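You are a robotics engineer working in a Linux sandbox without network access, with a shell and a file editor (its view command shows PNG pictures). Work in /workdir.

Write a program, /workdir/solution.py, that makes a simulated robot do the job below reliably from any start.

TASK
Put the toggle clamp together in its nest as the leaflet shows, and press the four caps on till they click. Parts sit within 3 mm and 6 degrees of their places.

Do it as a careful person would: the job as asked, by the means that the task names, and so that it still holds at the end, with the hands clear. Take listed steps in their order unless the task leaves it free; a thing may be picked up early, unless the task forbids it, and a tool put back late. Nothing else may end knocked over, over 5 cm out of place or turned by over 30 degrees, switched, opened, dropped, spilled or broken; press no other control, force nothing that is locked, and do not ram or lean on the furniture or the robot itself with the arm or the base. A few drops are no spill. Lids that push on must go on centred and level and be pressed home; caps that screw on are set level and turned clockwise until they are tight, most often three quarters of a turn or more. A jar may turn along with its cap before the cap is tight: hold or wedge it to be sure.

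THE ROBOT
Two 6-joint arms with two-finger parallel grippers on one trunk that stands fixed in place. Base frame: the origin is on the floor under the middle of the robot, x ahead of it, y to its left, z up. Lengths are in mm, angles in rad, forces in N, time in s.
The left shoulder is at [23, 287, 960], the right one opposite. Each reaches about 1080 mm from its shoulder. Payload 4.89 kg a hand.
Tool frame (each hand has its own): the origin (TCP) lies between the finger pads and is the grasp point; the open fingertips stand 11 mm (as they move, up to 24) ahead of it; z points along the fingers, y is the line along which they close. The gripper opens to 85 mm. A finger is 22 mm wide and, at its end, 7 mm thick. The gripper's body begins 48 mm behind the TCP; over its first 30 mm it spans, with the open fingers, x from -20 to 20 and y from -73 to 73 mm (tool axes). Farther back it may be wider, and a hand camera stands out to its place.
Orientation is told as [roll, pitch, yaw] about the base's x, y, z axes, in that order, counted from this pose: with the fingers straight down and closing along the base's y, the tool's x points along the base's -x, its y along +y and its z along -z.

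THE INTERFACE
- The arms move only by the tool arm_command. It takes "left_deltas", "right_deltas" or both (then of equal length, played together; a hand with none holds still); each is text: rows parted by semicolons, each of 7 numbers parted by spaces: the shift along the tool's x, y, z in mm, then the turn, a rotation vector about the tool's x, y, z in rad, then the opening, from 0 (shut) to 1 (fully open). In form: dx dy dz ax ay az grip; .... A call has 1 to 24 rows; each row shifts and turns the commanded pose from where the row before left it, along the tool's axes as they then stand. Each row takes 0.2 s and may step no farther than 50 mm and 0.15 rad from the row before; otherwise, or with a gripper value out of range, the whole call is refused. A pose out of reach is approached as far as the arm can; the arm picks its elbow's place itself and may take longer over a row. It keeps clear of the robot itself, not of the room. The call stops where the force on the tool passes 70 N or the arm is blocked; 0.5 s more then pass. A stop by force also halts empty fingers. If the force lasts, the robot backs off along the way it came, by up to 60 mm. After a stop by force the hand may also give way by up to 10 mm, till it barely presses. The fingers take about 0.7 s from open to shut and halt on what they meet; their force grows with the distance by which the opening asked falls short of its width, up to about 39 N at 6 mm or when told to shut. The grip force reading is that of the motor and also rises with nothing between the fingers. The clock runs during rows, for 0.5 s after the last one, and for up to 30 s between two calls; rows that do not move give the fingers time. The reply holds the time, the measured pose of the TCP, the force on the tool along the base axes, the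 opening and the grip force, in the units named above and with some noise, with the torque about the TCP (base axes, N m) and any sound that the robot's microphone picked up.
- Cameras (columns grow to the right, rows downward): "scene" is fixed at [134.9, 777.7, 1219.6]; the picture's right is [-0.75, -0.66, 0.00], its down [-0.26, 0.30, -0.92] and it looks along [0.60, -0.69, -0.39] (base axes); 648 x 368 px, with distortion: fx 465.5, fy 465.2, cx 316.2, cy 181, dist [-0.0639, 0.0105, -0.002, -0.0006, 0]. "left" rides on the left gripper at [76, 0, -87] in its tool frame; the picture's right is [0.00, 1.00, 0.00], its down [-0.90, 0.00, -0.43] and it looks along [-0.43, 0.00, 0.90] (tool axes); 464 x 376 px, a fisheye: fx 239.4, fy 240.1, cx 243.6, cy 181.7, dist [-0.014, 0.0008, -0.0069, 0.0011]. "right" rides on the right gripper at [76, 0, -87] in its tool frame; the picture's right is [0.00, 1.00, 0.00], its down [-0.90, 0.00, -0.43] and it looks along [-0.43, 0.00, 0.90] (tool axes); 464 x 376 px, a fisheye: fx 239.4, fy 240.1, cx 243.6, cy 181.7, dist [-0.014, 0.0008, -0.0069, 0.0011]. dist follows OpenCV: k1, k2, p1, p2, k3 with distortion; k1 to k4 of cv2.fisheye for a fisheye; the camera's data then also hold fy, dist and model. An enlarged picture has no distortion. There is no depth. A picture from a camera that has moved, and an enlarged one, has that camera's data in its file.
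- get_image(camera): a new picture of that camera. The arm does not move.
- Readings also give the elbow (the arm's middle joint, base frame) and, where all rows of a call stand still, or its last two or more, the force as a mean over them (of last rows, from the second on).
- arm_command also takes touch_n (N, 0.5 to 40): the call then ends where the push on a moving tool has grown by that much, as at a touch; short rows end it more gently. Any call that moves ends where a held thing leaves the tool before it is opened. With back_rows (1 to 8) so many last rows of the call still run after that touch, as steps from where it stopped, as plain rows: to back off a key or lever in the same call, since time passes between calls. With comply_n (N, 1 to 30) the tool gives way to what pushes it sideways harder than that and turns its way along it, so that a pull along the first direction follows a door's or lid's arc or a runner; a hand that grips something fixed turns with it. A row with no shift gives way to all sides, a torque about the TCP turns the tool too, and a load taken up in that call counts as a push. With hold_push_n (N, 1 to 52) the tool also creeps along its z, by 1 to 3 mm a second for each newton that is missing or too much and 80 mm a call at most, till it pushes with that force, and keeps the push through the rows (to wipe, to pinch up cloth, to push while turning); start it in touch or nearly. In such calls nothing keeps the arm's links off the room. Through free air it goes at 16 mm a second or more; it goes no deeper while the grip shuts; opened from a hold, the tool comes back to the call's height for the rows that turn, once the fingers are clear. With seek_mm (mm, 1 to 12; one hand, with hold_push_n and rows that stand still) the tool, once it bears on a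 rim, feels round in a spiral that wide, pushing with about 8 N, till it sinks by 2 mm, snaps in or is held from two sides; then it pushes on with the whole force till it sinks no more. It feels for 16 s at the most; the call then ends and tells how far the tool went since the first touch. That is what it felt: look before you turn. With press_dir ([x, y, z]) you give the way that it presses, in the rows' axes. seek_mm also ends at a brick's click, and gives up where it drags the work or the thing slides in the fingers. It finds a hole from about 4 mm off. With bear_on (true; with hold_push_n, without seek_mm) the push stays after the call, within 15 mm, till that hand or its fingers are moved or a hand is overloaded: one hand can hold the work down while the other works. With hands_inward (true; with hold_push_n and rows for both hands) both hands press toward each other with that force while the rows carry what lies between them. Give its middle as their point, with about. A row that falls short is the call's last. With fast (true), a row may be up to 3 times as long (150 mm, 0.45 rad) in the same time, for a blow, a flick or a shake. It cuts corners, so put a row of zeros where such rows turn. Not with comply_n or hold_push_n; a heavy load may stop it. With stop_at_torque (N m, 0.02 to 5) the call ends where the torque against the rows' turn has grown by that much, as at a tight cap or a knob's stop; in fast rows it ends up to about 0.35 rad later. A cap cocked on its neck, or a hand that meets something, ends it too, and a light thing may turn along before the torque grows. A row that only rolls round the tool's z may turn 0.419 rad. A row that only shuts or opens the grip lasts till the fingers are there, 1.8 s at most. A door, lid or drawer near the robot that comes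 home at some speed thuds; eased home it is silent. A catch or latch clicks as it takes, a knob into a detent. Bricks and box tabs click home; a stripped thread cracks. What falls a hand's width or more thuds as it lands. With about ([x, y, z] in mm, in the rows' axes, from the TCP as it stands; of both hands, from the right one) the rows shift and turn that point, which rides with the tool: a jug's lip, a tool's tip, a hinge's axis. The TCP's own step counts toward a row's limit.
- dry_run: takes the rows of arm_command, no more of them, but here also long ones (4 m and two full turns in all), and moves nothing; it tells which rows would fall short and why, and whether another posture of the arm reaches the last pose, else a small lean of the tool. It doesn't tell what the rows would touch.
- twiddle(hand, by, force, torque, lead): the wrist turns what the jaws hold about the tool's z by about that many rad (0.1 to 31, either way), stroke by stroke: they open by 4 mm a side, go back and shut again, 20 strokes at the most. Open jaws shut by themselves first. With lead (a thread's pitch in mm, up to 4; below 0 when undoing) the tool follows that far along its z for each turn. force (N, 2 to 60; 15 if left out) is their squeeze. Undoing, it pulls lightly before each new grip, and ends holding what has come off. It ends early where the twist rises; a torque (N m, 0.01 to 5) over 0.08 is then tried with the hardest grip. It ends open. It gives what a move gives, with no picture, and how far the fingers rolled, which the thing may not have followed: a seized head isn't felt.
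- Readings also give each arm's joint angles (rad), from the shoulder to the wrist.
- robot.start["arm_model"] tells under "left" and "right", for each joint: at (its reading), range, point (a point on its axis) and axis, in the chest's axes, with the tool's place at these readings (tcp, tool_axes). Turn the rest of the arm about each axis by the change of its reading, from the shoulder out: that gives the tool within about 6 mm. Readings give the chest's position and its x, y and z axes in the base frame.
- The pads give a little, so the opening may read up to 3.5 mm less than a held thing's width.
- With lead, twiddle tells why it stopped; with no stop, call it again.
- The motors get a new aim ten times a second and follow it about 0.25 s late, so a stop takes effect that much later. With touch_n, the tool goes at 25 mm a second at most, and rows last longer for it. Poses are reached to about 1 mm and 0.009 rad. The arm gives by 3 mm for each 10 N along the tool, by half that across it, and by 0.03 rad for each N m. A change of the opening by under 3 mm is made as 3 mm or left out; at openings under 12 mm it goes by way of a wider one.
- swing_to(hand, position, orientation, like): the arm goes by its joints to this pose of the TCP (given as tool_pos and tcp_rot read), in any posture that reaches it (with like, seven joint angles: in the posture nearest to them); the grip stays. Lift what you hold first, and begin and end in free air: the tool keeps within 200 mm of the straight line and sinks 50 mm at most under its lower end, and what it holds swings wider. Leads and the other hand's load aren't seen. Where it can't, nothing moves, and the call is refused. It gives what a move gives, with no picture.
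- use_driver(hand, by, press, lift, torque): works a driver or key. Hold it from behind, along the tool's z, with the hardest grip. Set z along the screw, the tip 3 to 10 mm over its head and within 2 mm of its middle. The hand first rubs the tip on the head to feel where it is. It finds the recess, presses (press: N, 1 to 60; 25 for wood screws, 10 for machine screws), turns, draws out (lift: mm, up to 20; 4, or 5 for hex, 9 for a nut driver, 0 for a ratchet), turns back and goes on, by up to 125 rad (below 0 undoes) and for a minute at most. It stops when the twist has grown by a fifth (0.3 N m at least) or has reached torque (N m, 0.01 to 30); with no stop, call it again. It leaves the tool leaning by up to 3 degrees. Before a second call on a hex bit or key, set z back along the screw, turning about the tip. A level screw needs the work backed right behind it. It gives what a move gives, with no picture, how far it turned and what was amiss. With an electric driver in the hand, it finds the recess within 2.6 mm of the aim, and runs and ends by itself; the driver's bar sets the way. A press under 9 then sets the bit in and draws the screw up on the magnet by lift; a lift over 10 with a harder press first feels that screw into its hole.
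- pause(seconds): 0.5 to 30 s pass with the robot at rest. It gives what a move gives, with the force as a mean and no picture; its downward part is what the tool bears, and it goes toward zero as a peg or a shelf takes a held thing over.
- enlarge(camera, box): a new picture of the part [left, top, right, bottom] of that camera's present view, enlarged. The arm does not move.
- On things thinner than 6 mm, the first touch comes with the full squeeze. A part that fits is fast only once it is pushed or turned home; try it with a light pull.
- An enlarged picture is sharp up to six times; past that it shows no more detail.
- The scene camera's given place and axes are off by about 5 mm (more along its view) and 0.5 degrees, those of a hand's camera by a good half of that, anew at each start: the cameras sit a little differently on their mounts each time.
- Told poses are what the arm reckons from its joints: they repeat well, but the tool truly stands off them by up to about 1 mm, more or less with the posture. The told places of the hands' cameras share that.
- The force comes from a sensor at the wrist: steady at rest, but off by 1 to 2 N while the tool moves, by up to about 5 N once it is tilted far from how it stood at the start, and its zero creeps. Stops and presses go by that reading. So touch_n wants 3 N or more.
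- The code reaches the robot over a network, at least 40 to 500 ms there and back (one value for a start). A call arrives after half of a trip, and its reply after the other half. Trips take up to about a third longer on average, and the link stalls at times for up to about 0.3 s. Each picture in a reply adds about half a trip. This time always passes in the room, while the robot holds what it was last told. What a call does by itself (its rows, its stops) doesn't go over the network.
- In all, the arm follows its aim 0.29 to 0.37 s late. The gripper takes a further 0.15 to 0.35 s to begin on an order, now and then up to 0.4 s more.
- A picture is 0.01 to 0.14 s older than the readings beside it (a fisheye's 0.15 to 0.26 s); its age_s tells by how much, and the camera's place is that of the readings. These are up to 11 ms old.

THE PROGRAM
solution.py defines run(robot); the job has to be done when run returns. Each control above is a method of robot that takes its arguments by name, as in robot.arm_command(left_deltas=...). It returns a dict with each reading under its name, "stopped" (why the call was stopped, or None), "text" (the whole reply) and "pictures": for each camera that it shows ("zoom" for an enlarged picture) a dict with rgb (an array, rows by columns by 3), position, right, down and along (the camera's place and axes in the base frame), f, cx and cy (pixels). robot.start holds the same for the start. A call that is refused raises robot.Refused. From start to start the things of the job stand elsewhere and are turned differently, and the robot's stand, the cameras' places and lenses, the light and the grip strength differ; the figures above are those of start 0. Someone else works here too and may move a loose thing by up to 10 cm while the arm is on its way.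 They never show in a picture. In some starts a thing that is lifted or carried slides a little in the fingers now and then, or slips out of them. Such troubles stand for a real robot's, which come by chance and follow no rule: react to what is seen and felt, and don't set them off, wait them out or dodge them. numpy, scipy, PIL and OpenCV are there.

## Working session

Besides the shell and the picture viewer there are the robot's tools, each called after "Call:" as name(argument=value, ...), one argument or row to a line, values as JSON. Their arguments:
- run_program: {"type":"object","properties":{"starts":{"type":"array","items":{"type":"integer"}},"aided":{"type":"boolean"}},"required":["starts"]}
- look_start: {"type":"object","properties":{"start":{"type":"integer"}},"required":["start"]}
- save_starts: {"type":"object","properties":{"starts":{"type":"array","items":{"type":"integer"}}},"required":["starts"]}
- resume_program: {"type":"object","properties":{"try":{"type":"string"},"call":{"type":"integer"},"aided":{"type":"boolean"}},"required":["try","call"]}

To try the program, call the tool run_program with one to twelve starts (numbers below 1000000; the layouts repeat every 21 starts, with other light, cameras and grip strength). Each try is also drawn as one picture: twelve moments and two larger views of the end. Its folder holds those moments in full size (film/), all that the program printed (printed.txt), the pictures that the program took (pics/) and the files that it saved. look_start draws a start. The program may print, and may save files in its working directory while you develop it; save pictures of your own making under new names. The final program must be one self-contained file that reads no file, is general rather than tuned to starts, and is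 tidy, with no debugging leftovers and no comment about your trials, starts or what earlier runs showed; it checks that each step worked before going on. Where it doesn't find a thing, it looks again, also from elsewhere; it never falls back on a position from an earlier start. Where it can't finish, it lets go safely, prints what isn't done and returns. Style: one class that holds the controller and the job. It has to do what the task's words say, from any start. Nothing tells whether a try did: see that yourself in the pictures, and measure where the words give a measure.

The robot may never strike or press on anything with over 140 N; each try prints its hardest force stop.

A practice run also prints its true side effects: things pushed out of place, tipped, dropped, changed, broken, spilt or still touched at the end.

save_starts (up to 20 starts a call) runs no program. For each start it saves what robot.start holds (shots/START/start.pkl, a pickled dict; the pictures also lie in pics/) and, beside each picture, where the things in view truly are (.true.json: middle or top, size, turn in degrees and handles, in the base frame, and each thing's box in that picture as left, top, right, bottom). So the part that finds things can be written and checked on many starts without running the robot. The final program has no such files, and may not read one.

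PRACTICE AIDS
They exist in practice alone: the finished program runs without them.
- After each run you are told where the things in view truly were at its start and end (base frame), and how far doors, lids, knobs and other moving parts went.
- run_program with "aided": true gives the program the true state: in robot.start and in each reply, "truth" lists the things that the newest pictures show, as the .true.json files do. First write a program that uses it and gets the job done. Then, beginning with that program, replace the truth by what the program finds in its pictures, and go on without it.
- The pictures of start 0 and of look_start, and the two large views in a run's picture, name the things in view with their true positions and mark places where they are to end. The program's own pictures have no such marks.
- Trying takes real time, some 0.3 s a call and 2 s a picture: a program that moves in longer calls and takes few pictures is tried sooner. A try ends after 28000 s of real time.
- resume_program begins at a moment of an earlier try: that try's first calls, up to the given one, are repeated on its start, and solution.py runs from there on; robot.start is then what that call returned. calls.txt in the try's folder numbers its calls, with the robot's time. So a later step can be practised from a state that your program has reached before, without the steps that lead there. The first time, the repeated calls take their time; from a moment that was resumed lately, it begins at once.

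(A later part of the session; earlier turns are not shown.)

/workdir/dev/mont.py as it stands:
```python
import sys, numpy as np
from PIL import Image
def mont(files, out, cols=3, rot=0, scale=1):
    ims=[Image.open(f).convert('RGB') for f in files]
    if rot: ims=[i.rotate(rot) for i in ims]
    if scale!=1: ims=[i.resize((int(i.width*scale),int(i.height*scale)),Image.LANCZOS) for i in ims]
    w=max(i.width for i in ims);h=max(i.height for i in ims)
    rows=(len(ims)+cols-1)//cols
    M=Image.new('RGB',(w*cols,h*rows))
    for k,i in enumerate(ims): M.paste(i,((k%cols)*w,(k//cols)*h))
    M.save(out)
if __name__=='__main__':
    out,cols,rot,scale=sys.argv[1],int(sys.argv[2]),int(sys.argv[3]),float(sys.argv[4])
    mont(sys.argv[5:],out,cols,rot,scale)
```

View /tmp/a.png

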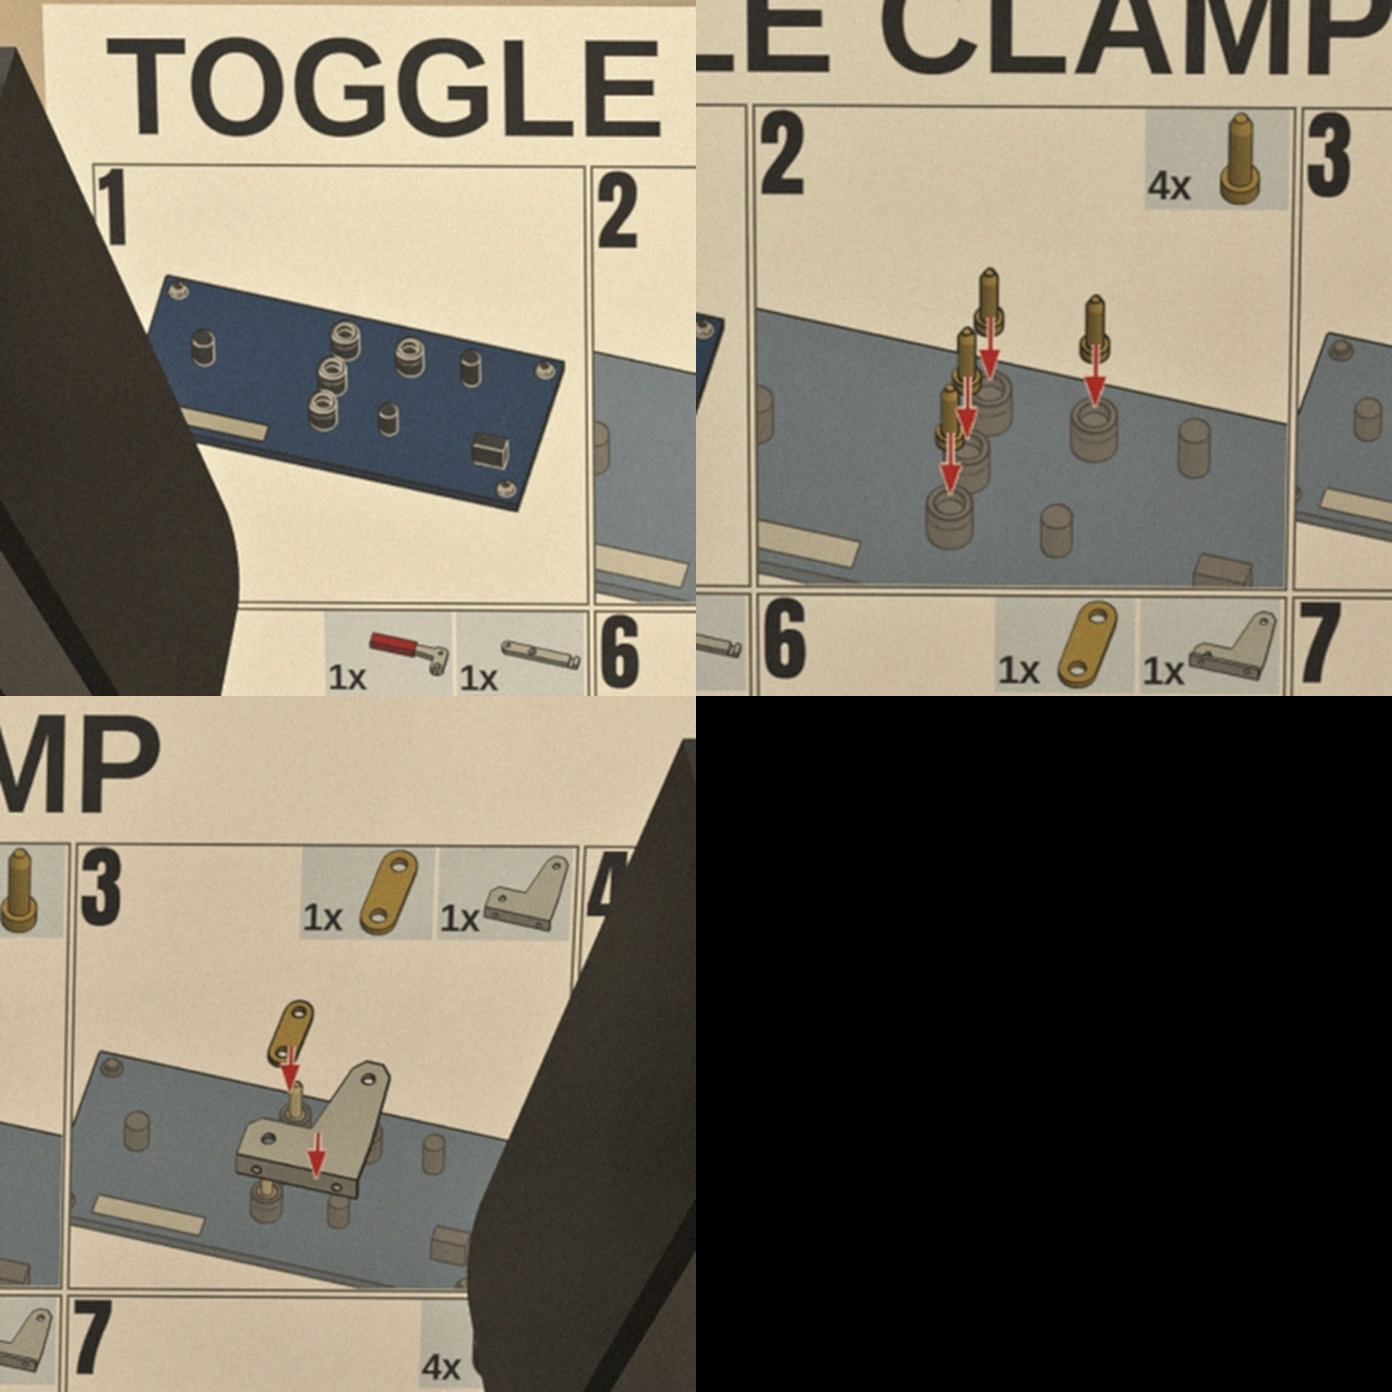

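View /tmp/b.png

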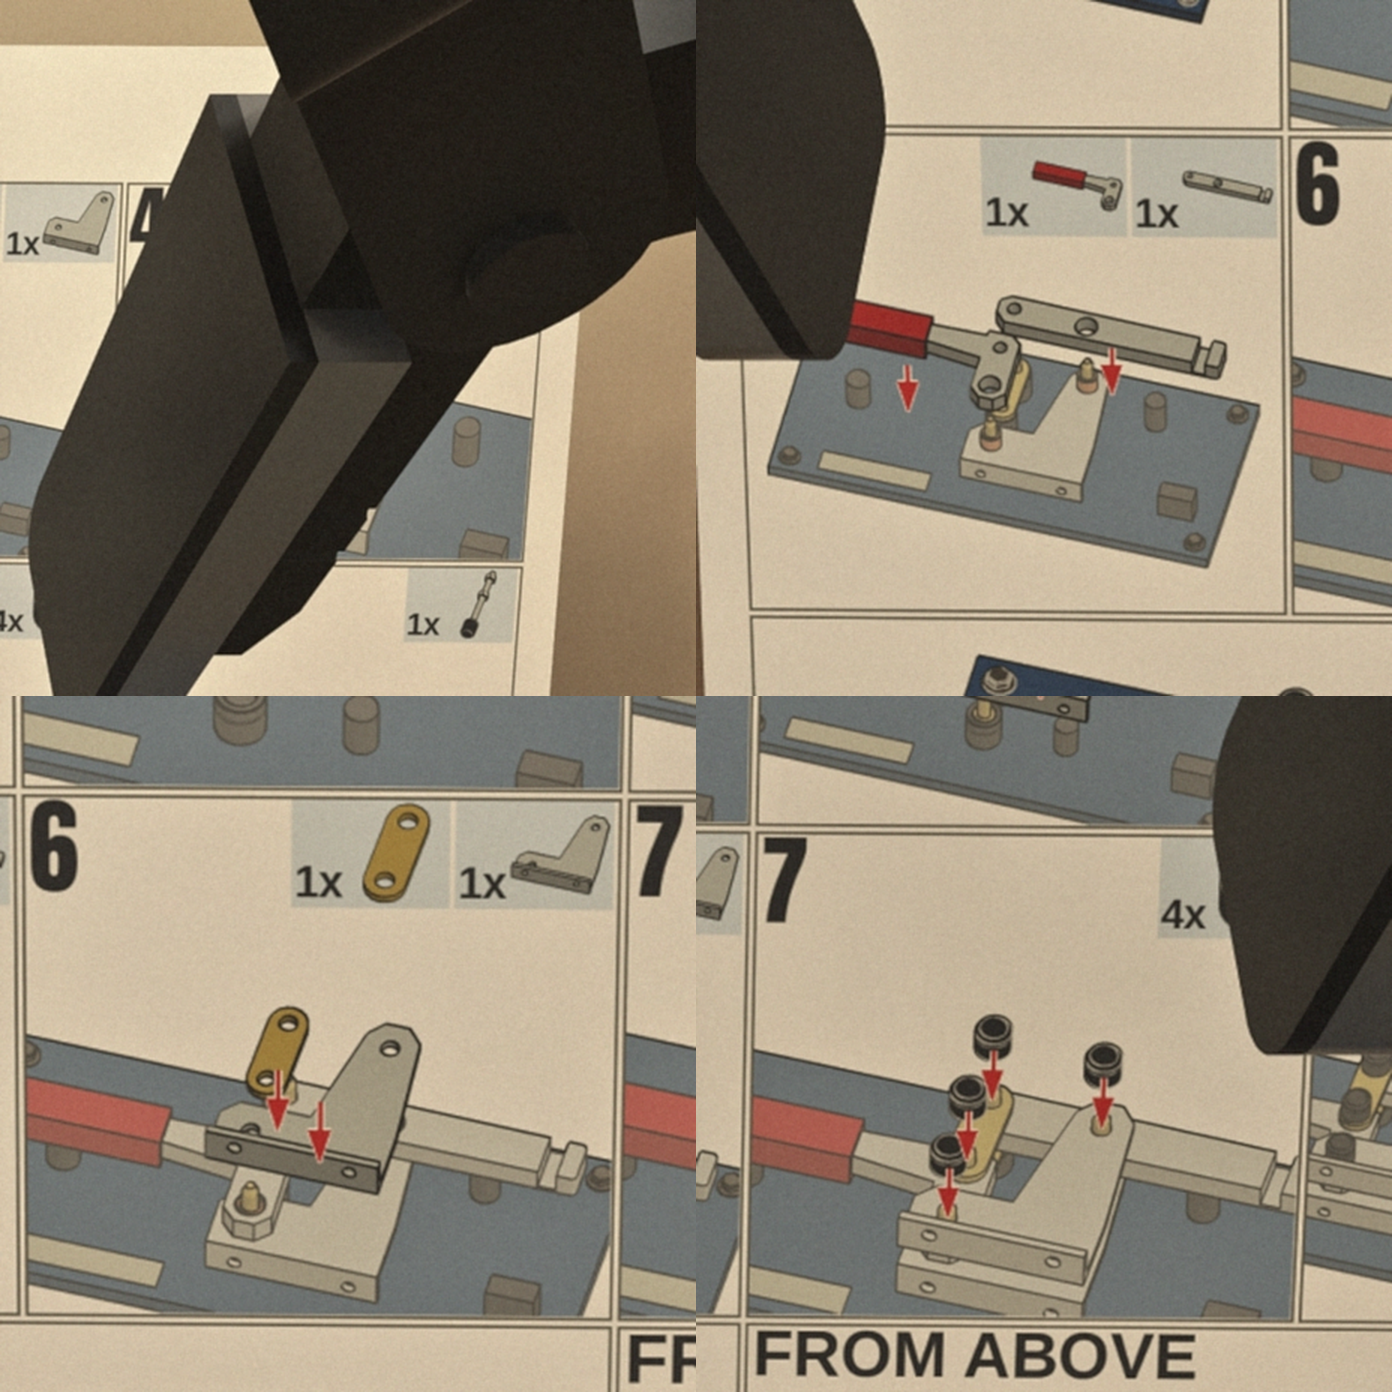

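View /tmp/c.png

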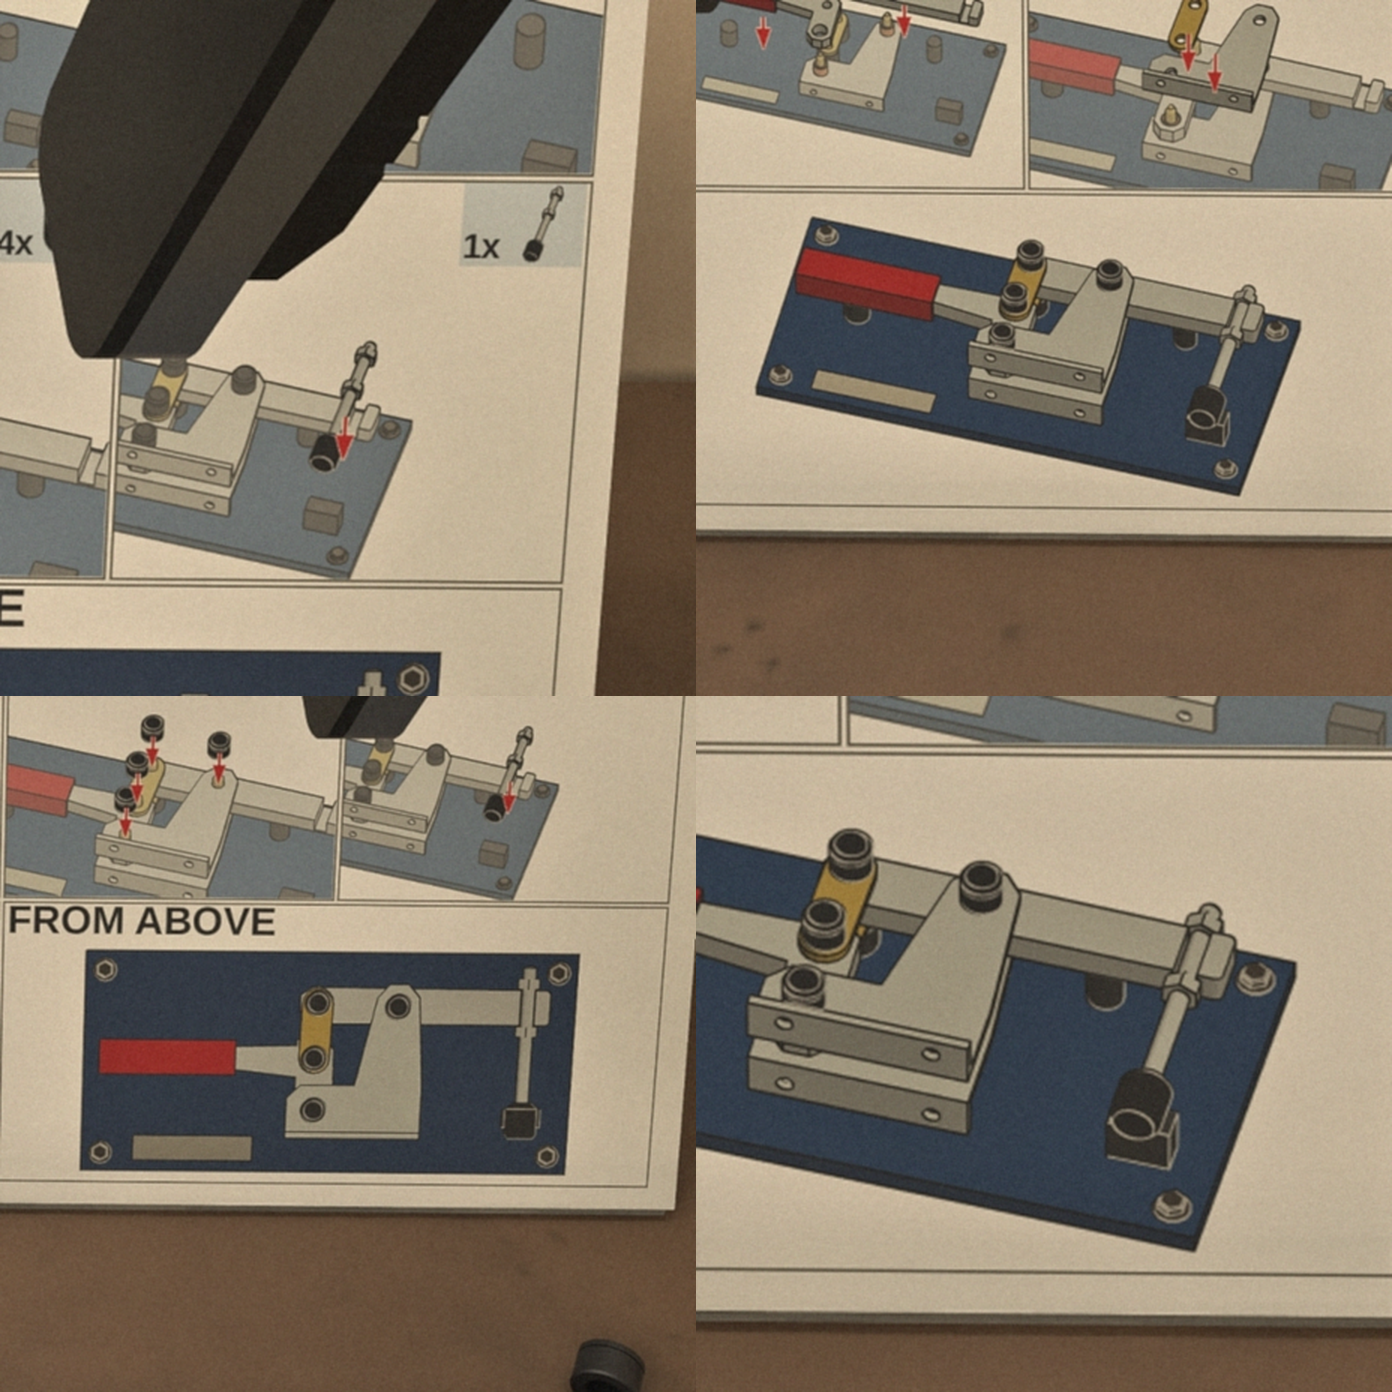

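```bash
cd /workdir; python3 - <<'EOF'
import json,glob,pickle
for s in range(20):
    seen={}
    for c in ('scene','left','right'):
        for t in json.load(open(f'shots/{s}/pics/000_{c}.true.json'))['things']:
            seen[(t['name'],tuple(t['centre']))]=t
    d=pickle.load(open(f'shots/{s}/start.pkl','rb'))
    print('start',s,'L',d['left_tool_pos'],'R',d['right_tool_pos'],'cam',d['pictures']['scene']['position'])
    by={}
    for k,t in sorted(seen.items()):
        by.setdefault(t['name'],[]).append('%d,%d,%d y%d%s'%(*t['centre'],t['yaw'],' t%d'%t['tilt'] if t['tilt'] else '') if t['name'] not in('pivot pin','push cap','bronze bush') else '%d,%d,%d%s'%(*t['centre'],' t%d'%t['tilt'] if t['tilt'] else ''))
    print('   '+' | '.join(n.replace('clamp ','').replace(' base cheek','').split()[-1]+': '+'; '.join(v) for n,v in by.items()))
    if s==0: sizes={t['name']:t['size'] for t in seen.values()}
    for t in seen.values():
        if t['size']!=sizes[t['name']]: print('SIZE',t['name'],t['size'])
EOF
python3 dev/mont.py /tmp/a.png 3 0 1 $(for i in 0 1 2 3 4 5 6 7 8 9 10 11; do echo shots/$i/pics/000_scene.png; done);  python3 dev/mont.py /tmp/b.png 3 0 1 $(for i in 12 13 14 15 16 17 18 19; do echo shots/$i/pics/000_scene.png; done)
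```

```text
start 0 L [541.3, 145.5, 1093.3] R [513.4, -379.9, 1082.0] cam [ 134.9  777.7 1219.6]
   bush: 612,-211,746; 816,-354,754 | arm: 685,431,746 y7 | handle: 658,-457,749 y-110 | spindle: 658,247,748 y17 t2 | lower: 765,451,742 y77 t9 | pin: 628,-10,758; 818,-292,766; 855,-235,766; 980,-284,758 | cap: 607,-55,746; 629,-250,746; 693,-327,746 | link: 893,-392,760 y-91; 894,-340,760 y-91 | upper: 915,306,773 y-86
start 1 L [576.0, 239.3, 1000.1] R [588.5, -315.1, 1032.5] cam [ 582.3  854.4 1448.2]
   bush: 601,-52,746; 826,-8,754 | arm: 680,119,746 y94 | handle: 689,-289,749 y-90 | spindle: 705,321,748 y-25 t2 | lower: 909,394,757 y140 t7 | pin: 606,-95,758; 627,-168,758; 826,-80,766; 843,-212,766 | cap: 699,-30,746; 964,-32,746; 1003,-245,746 | link: 877,-368,760 y-95; 881,-316,760 y-95 | upper: 864,254,773 y-97
start 2 L [519.7, 210.7, 1054.1] R [694.3, -387.5, 1042.5] cam [ 490.7  657.7 1493.8]
   bush: 743,-218,747 t90; 842,-170,746 | arm: 610,295,746 y106 | handle: 662,-19,749 y-158 | spindle: 688,359,748 y-6 t2 | lower: 774,300,742 y4 t9 | pin: 660,-406,758; 821,-440,758; 925,-103,758; 932,-46,758 | cap: 659,-140,746; 701,-121,746; 993,-283,746 | link: 893,-380,760 y-90; 893,-328,760 y-90 | upper: 890,281,773 y-88
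start 3 L [552.0, 97.8, 987.3] R [559.1, -408.0, 1077.3] cam [ 473.2  822.4 1452.1]
   bush: 716,-211,746; 799,7,754 | arm: 608,239,746 y-71 | handle: 644,40,749 y-44 | spindle: 677,308,748 y2 t2 | lower: 811,437,756 y152 t7 | pin: 611,-387,758; 849,-93,766; 850,-187,758; 865,-270,766 | cap: 610,-444,746; 656,-316,746; 807,-76,754 | link: 891,-392,760 y-90; 891,-340,760 y-90 | upper: 763,309,773 y-93
start 4 L [560.5, 229.7, 1000.1] R [671.7, -403.2, 1042.0] cam [ 157.   835.4 1080.4]
   bush: 742,-117,746; 883,43,754 | arm: 742,91,746 y76 | handle: 752,-323,749 y-94 | spindle: 782,246,748 y17 t2 | lower: 827,490,758 y83 | pin: 732,-61,758; 854,-64,766; 864,-373,766; 1046,-437,758 | cap: 713,-167,746; 962,-18,746; 976,-449,746 | link: 943,-380,760 y-90; 943,-328,760 y-90 | upper: 916,328,773 y-79
start 5 L [466.2, -86.6, 985.9] R [319.3, -792.1, 1029.8] cam [ 220.  -347.  1877.8]
   bush: 562,-431,746; 597,-535,754 | arm: 904,-151,746 y160 | handle: 315,-588,749 y-151 | spindle: 840,-256,748 y-39 t2 | lower: 631,-371,742 y-176 t9 | pin: 237,-868,758; 455,-427,758; 458,-582,758; 508,-718,758 | cap: 475,-491,746; 491,-667,746; 510,-436,746 | link: 375,-871,760 y-128; 407,-830,760 y-128 | upper: 854,-407,773 y-137
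start 6 L [642.9, 169.3, 1068.2] R [530.5, -317.4, 1012.2] cam [ 392.1  -95.8 1912.6]
   bush: 926,-195,746 | arm: 757,199,746 y116 | handle: 692,-366,749 y-76 | spindle: 659,167,748 y-17 t2 | lower: 969,325,743 y-147 t13 | pin: 604,-344,758; 684,-123,758; 820,-174,766; 977,-560,758 | cap: 604,-124,746; 612,-237,746; 671,-200,746; 884,-536,746 | link: 893,-480,760 y-90; 893,-428,760 y-90 | upper: 897,193,773 y-81
start 7 L [543.1, 139.3, 1068.4] R [520.3, -328.8, 1073.8] cam [ 439.1    5.6 1917.6]
   bush: 684,-1,746; 806,-12,754 | arm: 751,255,746 y90 | handle: 665,-391,749 y83 | spindle: 676,149,748 y24 t2 | lower: 881,404,759 y129 t5 | pin: 603,-28,758; 677,-220,758; 708,-136,758; 878,-323,766 | cap: 670,-36,746; 947,-127,746; 1001,-411,746 | link: 899,-360,760 y-87; 902,-412,760 y-87 | upper: 893,260,773 y-81
start 8 L [621.6, 179.6, 1082.2] R [559.2, -446.5, 1002.1] cam [ 335.3 -233.8 1802.4]
   bush: 791,-371,754 | arm: 779,276,746 y-83 | handle: 640,-437,749 y-91 | spindle: 641,273,748 y-19 t2 | lower: 680,143,742 y-2 t9 | pin: 599,-275,758; 600,-112,758; 662,-296,758; 840,-549,758 | cap: 692,-245,746; 692,-4,746; 840,-97,754; 936,-218,746 | link: 873,-450,760 y-91; 874,-398,760 y-91 | upper: 883,243,773 y-95
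start 9 L [652.4, 246.1, 1020.1] R [603.2, -244.7, 1014.5] cam [ 629.9 -239.4 1904.3]
   bush: 656,-77,746; 840,-189,746 | arm: 710,116,746 y41 | handle: 710,-204,749 y-119 | spindle: 776,377,748 y-23 t2 | lower: 1029,397,745 y-121 t13 | pin: 700,-407,758; 741,2,758; 755,-336,758; 898,-46,766 | cap: 842,-279,754; 993,-57,746; 1078,-399,746 | link: 943,-380,760 y-90; 943,-328,760 y-90 | upper: 907,263,773 y-105
start 10 L [606.5, 190.7, 1055.4] R [658.8, -416.0, 1012.5] cam [  78.8  572.4 1071.8]
   bush: 790,49,754; 833,-61,754 | arm: 621,283,746 y-97 | handle: 784,-542,749 y-169 | spindle: 675,251,748 y-1 t2 | lower: 753,211,742 y85 t9 | pin: 667,-292,758; 701,-141,758; 716,-356,758; 1033,-476,758 | cap: 620,-331,746; 692,-176,746; 917,-55,746 | link: 915,-424,760 y-91; 916,-372,760 y-91 | upper: 884,198,773 y-94
start 11 L [585.0, 212.7, 1039.5] R [632.2, -209.4, 1054.2] cam [ 246.6 1545.5 1755.1]
   bush: 636,-183,746 | arm: 648,150,746 y134 | handle: 648,-27,749 y-44 | spindle: 642,324,748 y-25 t2 | lower: 711,504,742 y-9 t9 | pin: 709,-124,758; 749,-108,766; 765,-229,758 | rest: 854,377,752 y-91 | cap: 609,-133,746; 646,-403,746; 824,-59,754; 906,-190,746 | link: 947,-425,760 y-103; 959,-375,760 y-103 | upper: 855,317,773 y-91Traceback (most recent call last):
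  File "<stdin>", line 15, in <module>
KeyError: 'plate rest'
```

View /tmp/a.png

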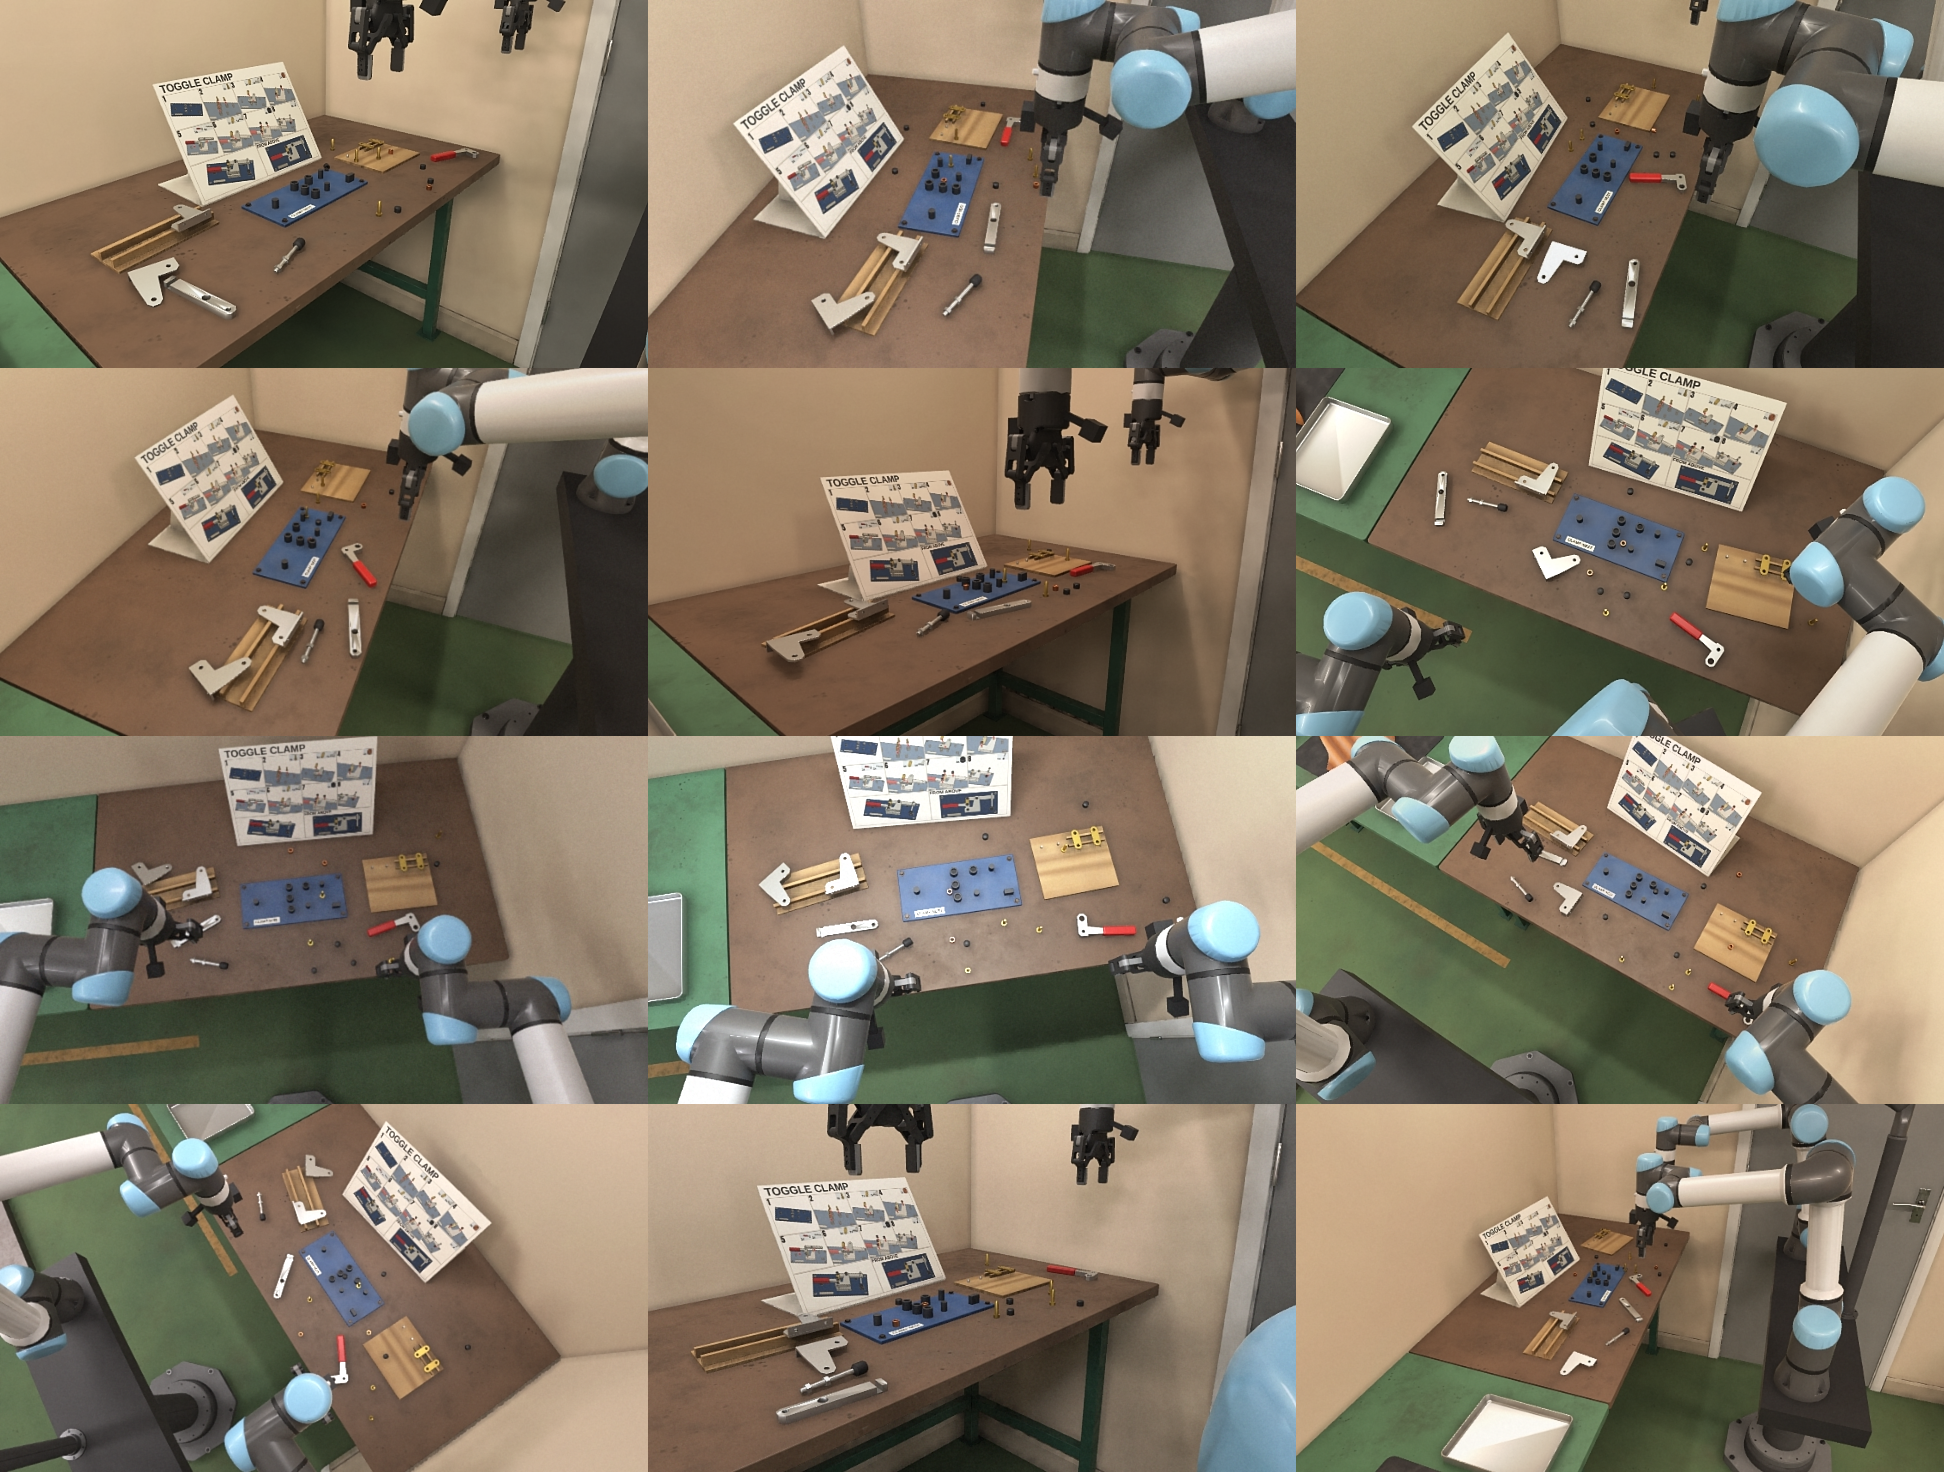

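View /tmp/b.png

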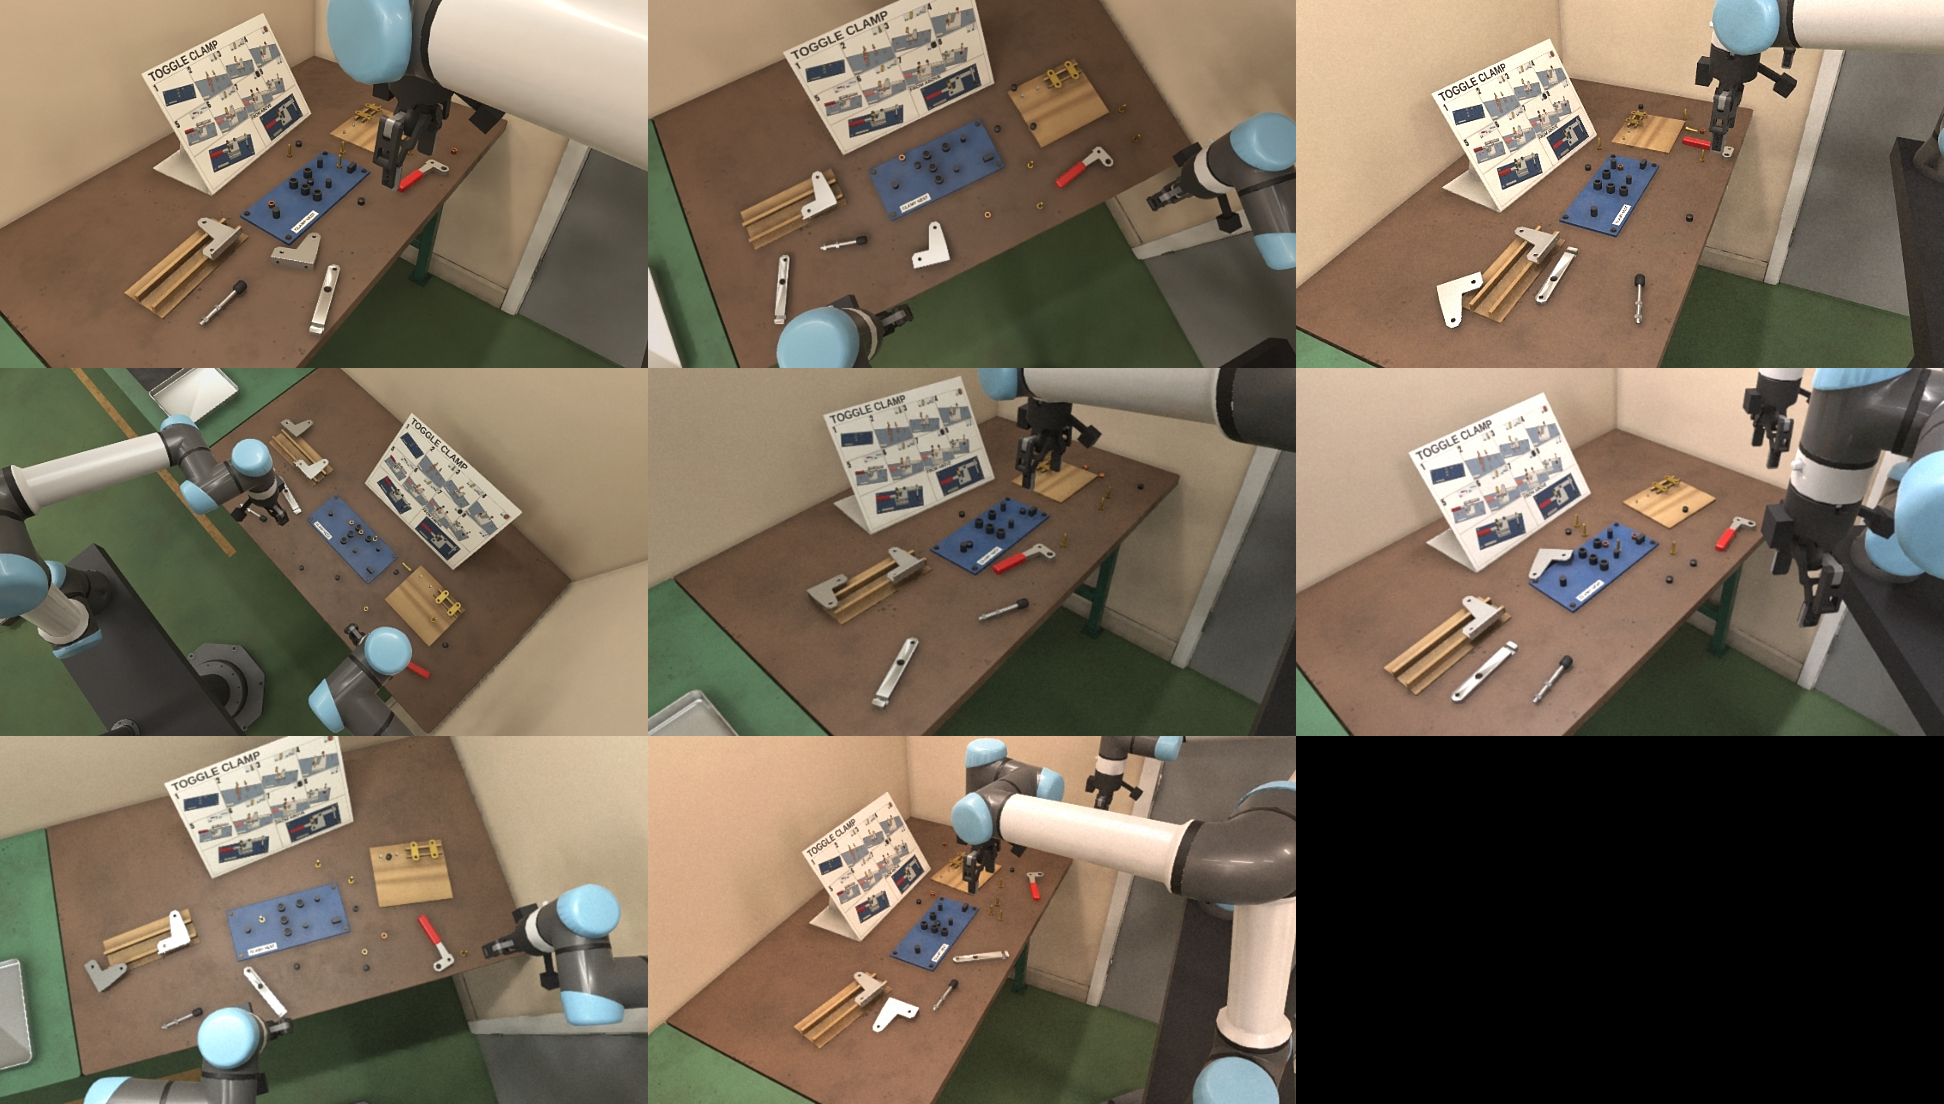

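```bash
cd /workdir; cat > dev/lst.py <<'EOF'
import json,glob,pickle,sys
for s in map(int,sys.argv[1:]):
    seen={}
    for c in ('scene','left','right'):
        for t in json.load(open(f'shots/{s}/pics/000_{c}.true.json'))['things']:
            seen[(t['name'],tuple(t['centre']))]=t
    d=pickle.load(open(f'shots/{s}/start.pkl','rb'))
    print('start',s,'L',d['left_tool_pos'],d['left_tcp_rot'][2],'R',d['right_tool_pos'],'f',d['pictures']['left']['f'],d['pictures']['right']['f'],d['pictures']['left']['rgb'].shape)
    by={}
    for k,t in sorted(seen.items()):
        by.setdefault(t['name'],[]).append('%d,%d,%d y%d%s'%(*t['centre'],t['yaw'],' t%d'%t['tilt'] if t['tilt'] else '') if t['name'] not in('pivot pin','push cap','bronze bush') else '%d,%d,%d%s'%(*t['centre'],' t%d'%t['tilt'] if t['tilt'] else ''))
    print('   '+' | '.join(n.replace('clamp ','').replace(' base cheek','').split()[-1]+': '+'; '.join(v) for n,v in by.items()))
    for t in seen.values():
        if t['name'] not in ('pivot pin','push cap','bronze bush','clamp arm','clamp handle','clamp spindle','toggle link','lower base cheek','upper base cheek'): print(t)
EOF
python3 dev/lst.py 11 12 13 14 15 16 17 18 19 20; python3 dev/lst.py 0 1 2 3 4 5 6 7 8 9 10 | grep start
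```

```text
start 11 L [585.0, 212.7, 1039.5] 0.002 R [632.2, -209.4, 1054.2] f 239.4 239.4 (376, 464, 3)
   bush: 636,-183,746 | arm: 648,150,746 y134 | handle: 648,-27,749 y-44 | spindle: 642,324,748 y-25 t2 | lower: 711,504,742 y-9 t9 | pin: 709,-124,758; 749,-108,766; 765,-229,758 | rest: 854,377,752 y-91 | cap: 609,-133,746; 646,-403,746; 824,-59,754; 906,-190,746 | link: 947,-425,760 y-103; 959,-375,760 y-103 | upper: 855,317,773 y-91
{'name': 'plate rest', 'centre': [854.0, 377.0, 752.0], 'size': [240.0, 100.0, 24.0], 'yaw': -91.0, 'tilt': 0, 'foot_top_z': [740.0, 764.0], 'box': [416, 198, 477, 235]}
start 12 L [549.8, 109.1, 1091.2] 0.0 R [592.6, -465.1, 1047.6] f 239.4 239.4 (376, 464, 3)
   bush: 675,-442,746; 900,3,754 | arm: 660,127,746 y114 | handle: 684,-290,749 y-97 | spindle: 797,250,748 y1 t2 | lower: 779,60,742 y-155 t9 | pin: 761,-368,758; 865,-204,766; 899,-267,758; 996,-173,758 | cap: 815,-486,754; 881,-111,754; 1008,-224,746 | link: 943,-480,760 y-90; 943,-428,760 y-90 | upper: 925,162,773 y-85
start 13 L [576.1, 194.4, 1095.9] 0.0 R [555.9, -383.7, 1034.4] f 239.4 239.4 (376, 464, 3)
   bush: 711,-96,746; 926,27,754 | arm: 764,405,746 y154 | handle: 700,-355,749 y-78 | spindle: 798,237,748 y-16 t2 | lower: 710,61,742 y-102 t9 | pin: 675,-218,758; 718,-512,758; 774,-245,758; 801,-522,758 | cap: 858,-297,754; 894,-217,746; 971,-304,754 | link: 946,-405,760 y-88; 947,-457,760 y-88 | upper: 933,252,773 y-89
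start 14 L [555.8, 72.5, 1044.9] 0.0 R [488.3, -365.7, 1039.5] f 239.4 239.4 (376, 464, 3)
   bush: 687,-465,746; 835,-178,754 | arm: 812,217,746 y-88 | handle: 652,-367,749 y177 | spindle: 643,214,748 y18 t2 | lower: 939,345,745 y45 t11 | pin: 651,-309,758; 719,-463,745 t95; 758,-530,758; 931,-261,758 | cap: 618,-56,746; 911,-550,746; 917,-157,746 | link: 887,-420,760 y-88; 888,-472,760 y-88 | upper: 896,177,773 y-92
start 15 L [637.9, 177.7, 993.6] 0.0 R [572.8, -268.1, 1032.1] f 239.4 239.4 (376, 464, 3)
   bush: 851,49,754 | arm: 760,271,746 y-102 | handle: 683,-396,749 y107 | spindle: 629,304,748 y14 t2 | lower: 970,463,745 y-86 t13 | pin: 689,-192,758; 821,-359,766; 884,-182,745 t95 | cap: 624,46,746; 690,-57,746; 795,-442,746; 845,-172,746 | board: 838,-310,749 y-90 | link: 893,-380,760 y-90; 893,-328,760 y-90 | upper: 895,298,773 y-90
{'name': 'small parts board', 'centre': [838.0, -310.0, 749.0], 'size': [200.0, 170.0, 18.0], 'yaw': -90.0, 'tilt': 0, 'foot_top_z': [740.0, 758.0], 'box': [171, 216, 275, 280]}
start 16 L [644.7, 50.0, 1004.1] 0.0 R [413.7, -378.3, 1091.1] f 239.4 239.4 (376, 464, 3)
   bush: 745,-466,747 t90; 805,-478,747 t90 | arm: 686,408,746 y112 | handle: 687,13,749 y-104 | spindle: 632,167,748 y-26 t2 | lower: 919,363,758 y80 t10 | pin: 656,-104,758; 665,-309,758; 677,-374,758; 970,-474,758 | cap: 630,-483,746; 808,-150,754; 821,49,754 | link: 894,-435,760 y-92; 895,-383,760 y-92 | upper: 890,218,773 y-94
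start 17 L [468.1, -75.4, 1069.2] 0.0 R [364.3, -481.8, 1045.1] f 239.4 239.4 (376, 464, 3)
   bush: 596,-614,754; 669,-588,754 | arm: 916,-236,746 y-128 | handle: 341,-603,749 y-126 | spindle: 792,-207,748 y-35 t2 | lower: 801,-521,751 y-18 t9 | pin: 509,-554,758; 641,-565,766; 719,-645,758; 737,-688,758 | cap: 468,-510,746; 534,-458,746; 759,-659,746 | link: 459,-866,760 y-141; 499,-833,760 y-141 | upper: 957,-363,773 y-131
start 18 L [546.3, 125.6, 1054.5] 0.0 R [578.1, -397.9, 1055.1] f 239.4 239.4 (376, 464, 3)
   bush: 686,-158,746; 713,-219,746 | arm: 656,115,746 y-155 | handle: 662,-331,749 y-165 | spindle: 642,335,748 y8 t2 | lower: 816,492,758 y-161 t11 | pin: 614,-405,758; 838,76,766; 881,-179,758; 948,-105,758 | cap: 644,-151,746; 696,20,746; 917,-296,754 | link: 905,-418,760 y-98; 913,-367,760 y-98 | upper: 867,315,773 y-83
start 19 L [619.0, 150.2, 1078.7] 0.0 R [460.5, -320.9, 1036.2] f 239.4 239.4 (376, 464, 3)
   bush: 1030,-441,746 | arm: 652,62,746 y-145 | handle: 620,-332,749 y-61 | spindle: 677,231,748 y-4 t2 | lower: 752,351,742 y1 t9 | pin: 669,-121,758; 705,-134,758; 706,-185,758; 734,-281,758 | cap: 735,-389,746; 826,-9,754; 869,-468,746; 937,-87,746 | link: 918,-380,760 y-97; 924,-328,760 y-97 | upper: 873,316,773 y-103
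start 0 L [541.3, 145.5, 1093.3] 0.0 R [513.4, -379.9, 1082.0] f 239.4 239.4 (376, 464, 3)
start 1 L [576.0, 239.3, 1000.1] 0.002 R [588.5, -315.1, 1032.5] f 239.4 239.4 (376, 464, 3)
start 2 L [519.7, 210.7, 1054.1] 0.0 R [694.3, -387.5, 1042.5] f 239.4 239.4 (376, 464, 3)
start 3 L [552.0, 97.8, 987.3] 0.0 R [559.1, -408.0, 1077.3] f 239.4 239.4 (376, 464, 3)
start 4 L [560.5, 229.7, 1000.1] 0.0 R [671.7, -403.2, 1042.0] f 239.4 239.4 (376, 464, 3)
start 5 L [466.2, -86.6, 985.9] 0.002 R [319.3, -792.1, 1029.8] f 239.4 239.4 (376, 464, 3)
start 6 L [642.9, 169.3, 1068.2] 0.0 R [530.5, -317.4, 1012.2] f 239.4 239.4 (376, 464, 3)
start 7 L [543.1, 139.3, 1068.4] 0.0 R [520.3, -328.8, 1073.8] f 239.4 239.4 (376, 464, 3)
start 8 L [621.6, 179.6, 1082.2] 0.0 R [559.2, -446.5, 1002.1] f 239.4 239.4 (376, 464, 3)
start 9 L [652.4, 246.1, 1020.1] 0.0 R [603.2, -244.7, 1014.5] f 239.4 239.4 (376, 464, 3)
start 10 L [606.5, 190.7, 1055.4] -0.002 R [658.8, -416.0, 1012.5] f 239.4 239.4 (376, 464, 3)Traceback (most recent call last):
  File "/workdir/dev/lst.py", line 5, in <module>
    for t in json.load(open(f'shots/{s}/pics/000_{c}.true.json'))['things']:
                       ~~~~^^^^^^^^^^^^^^^^^^^^^^^^^^^^^^^^^^^^^
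FileNotFoundError: [Errno 2] No such file or directory: 'shots/20/pics/000_scene.true.json'
```

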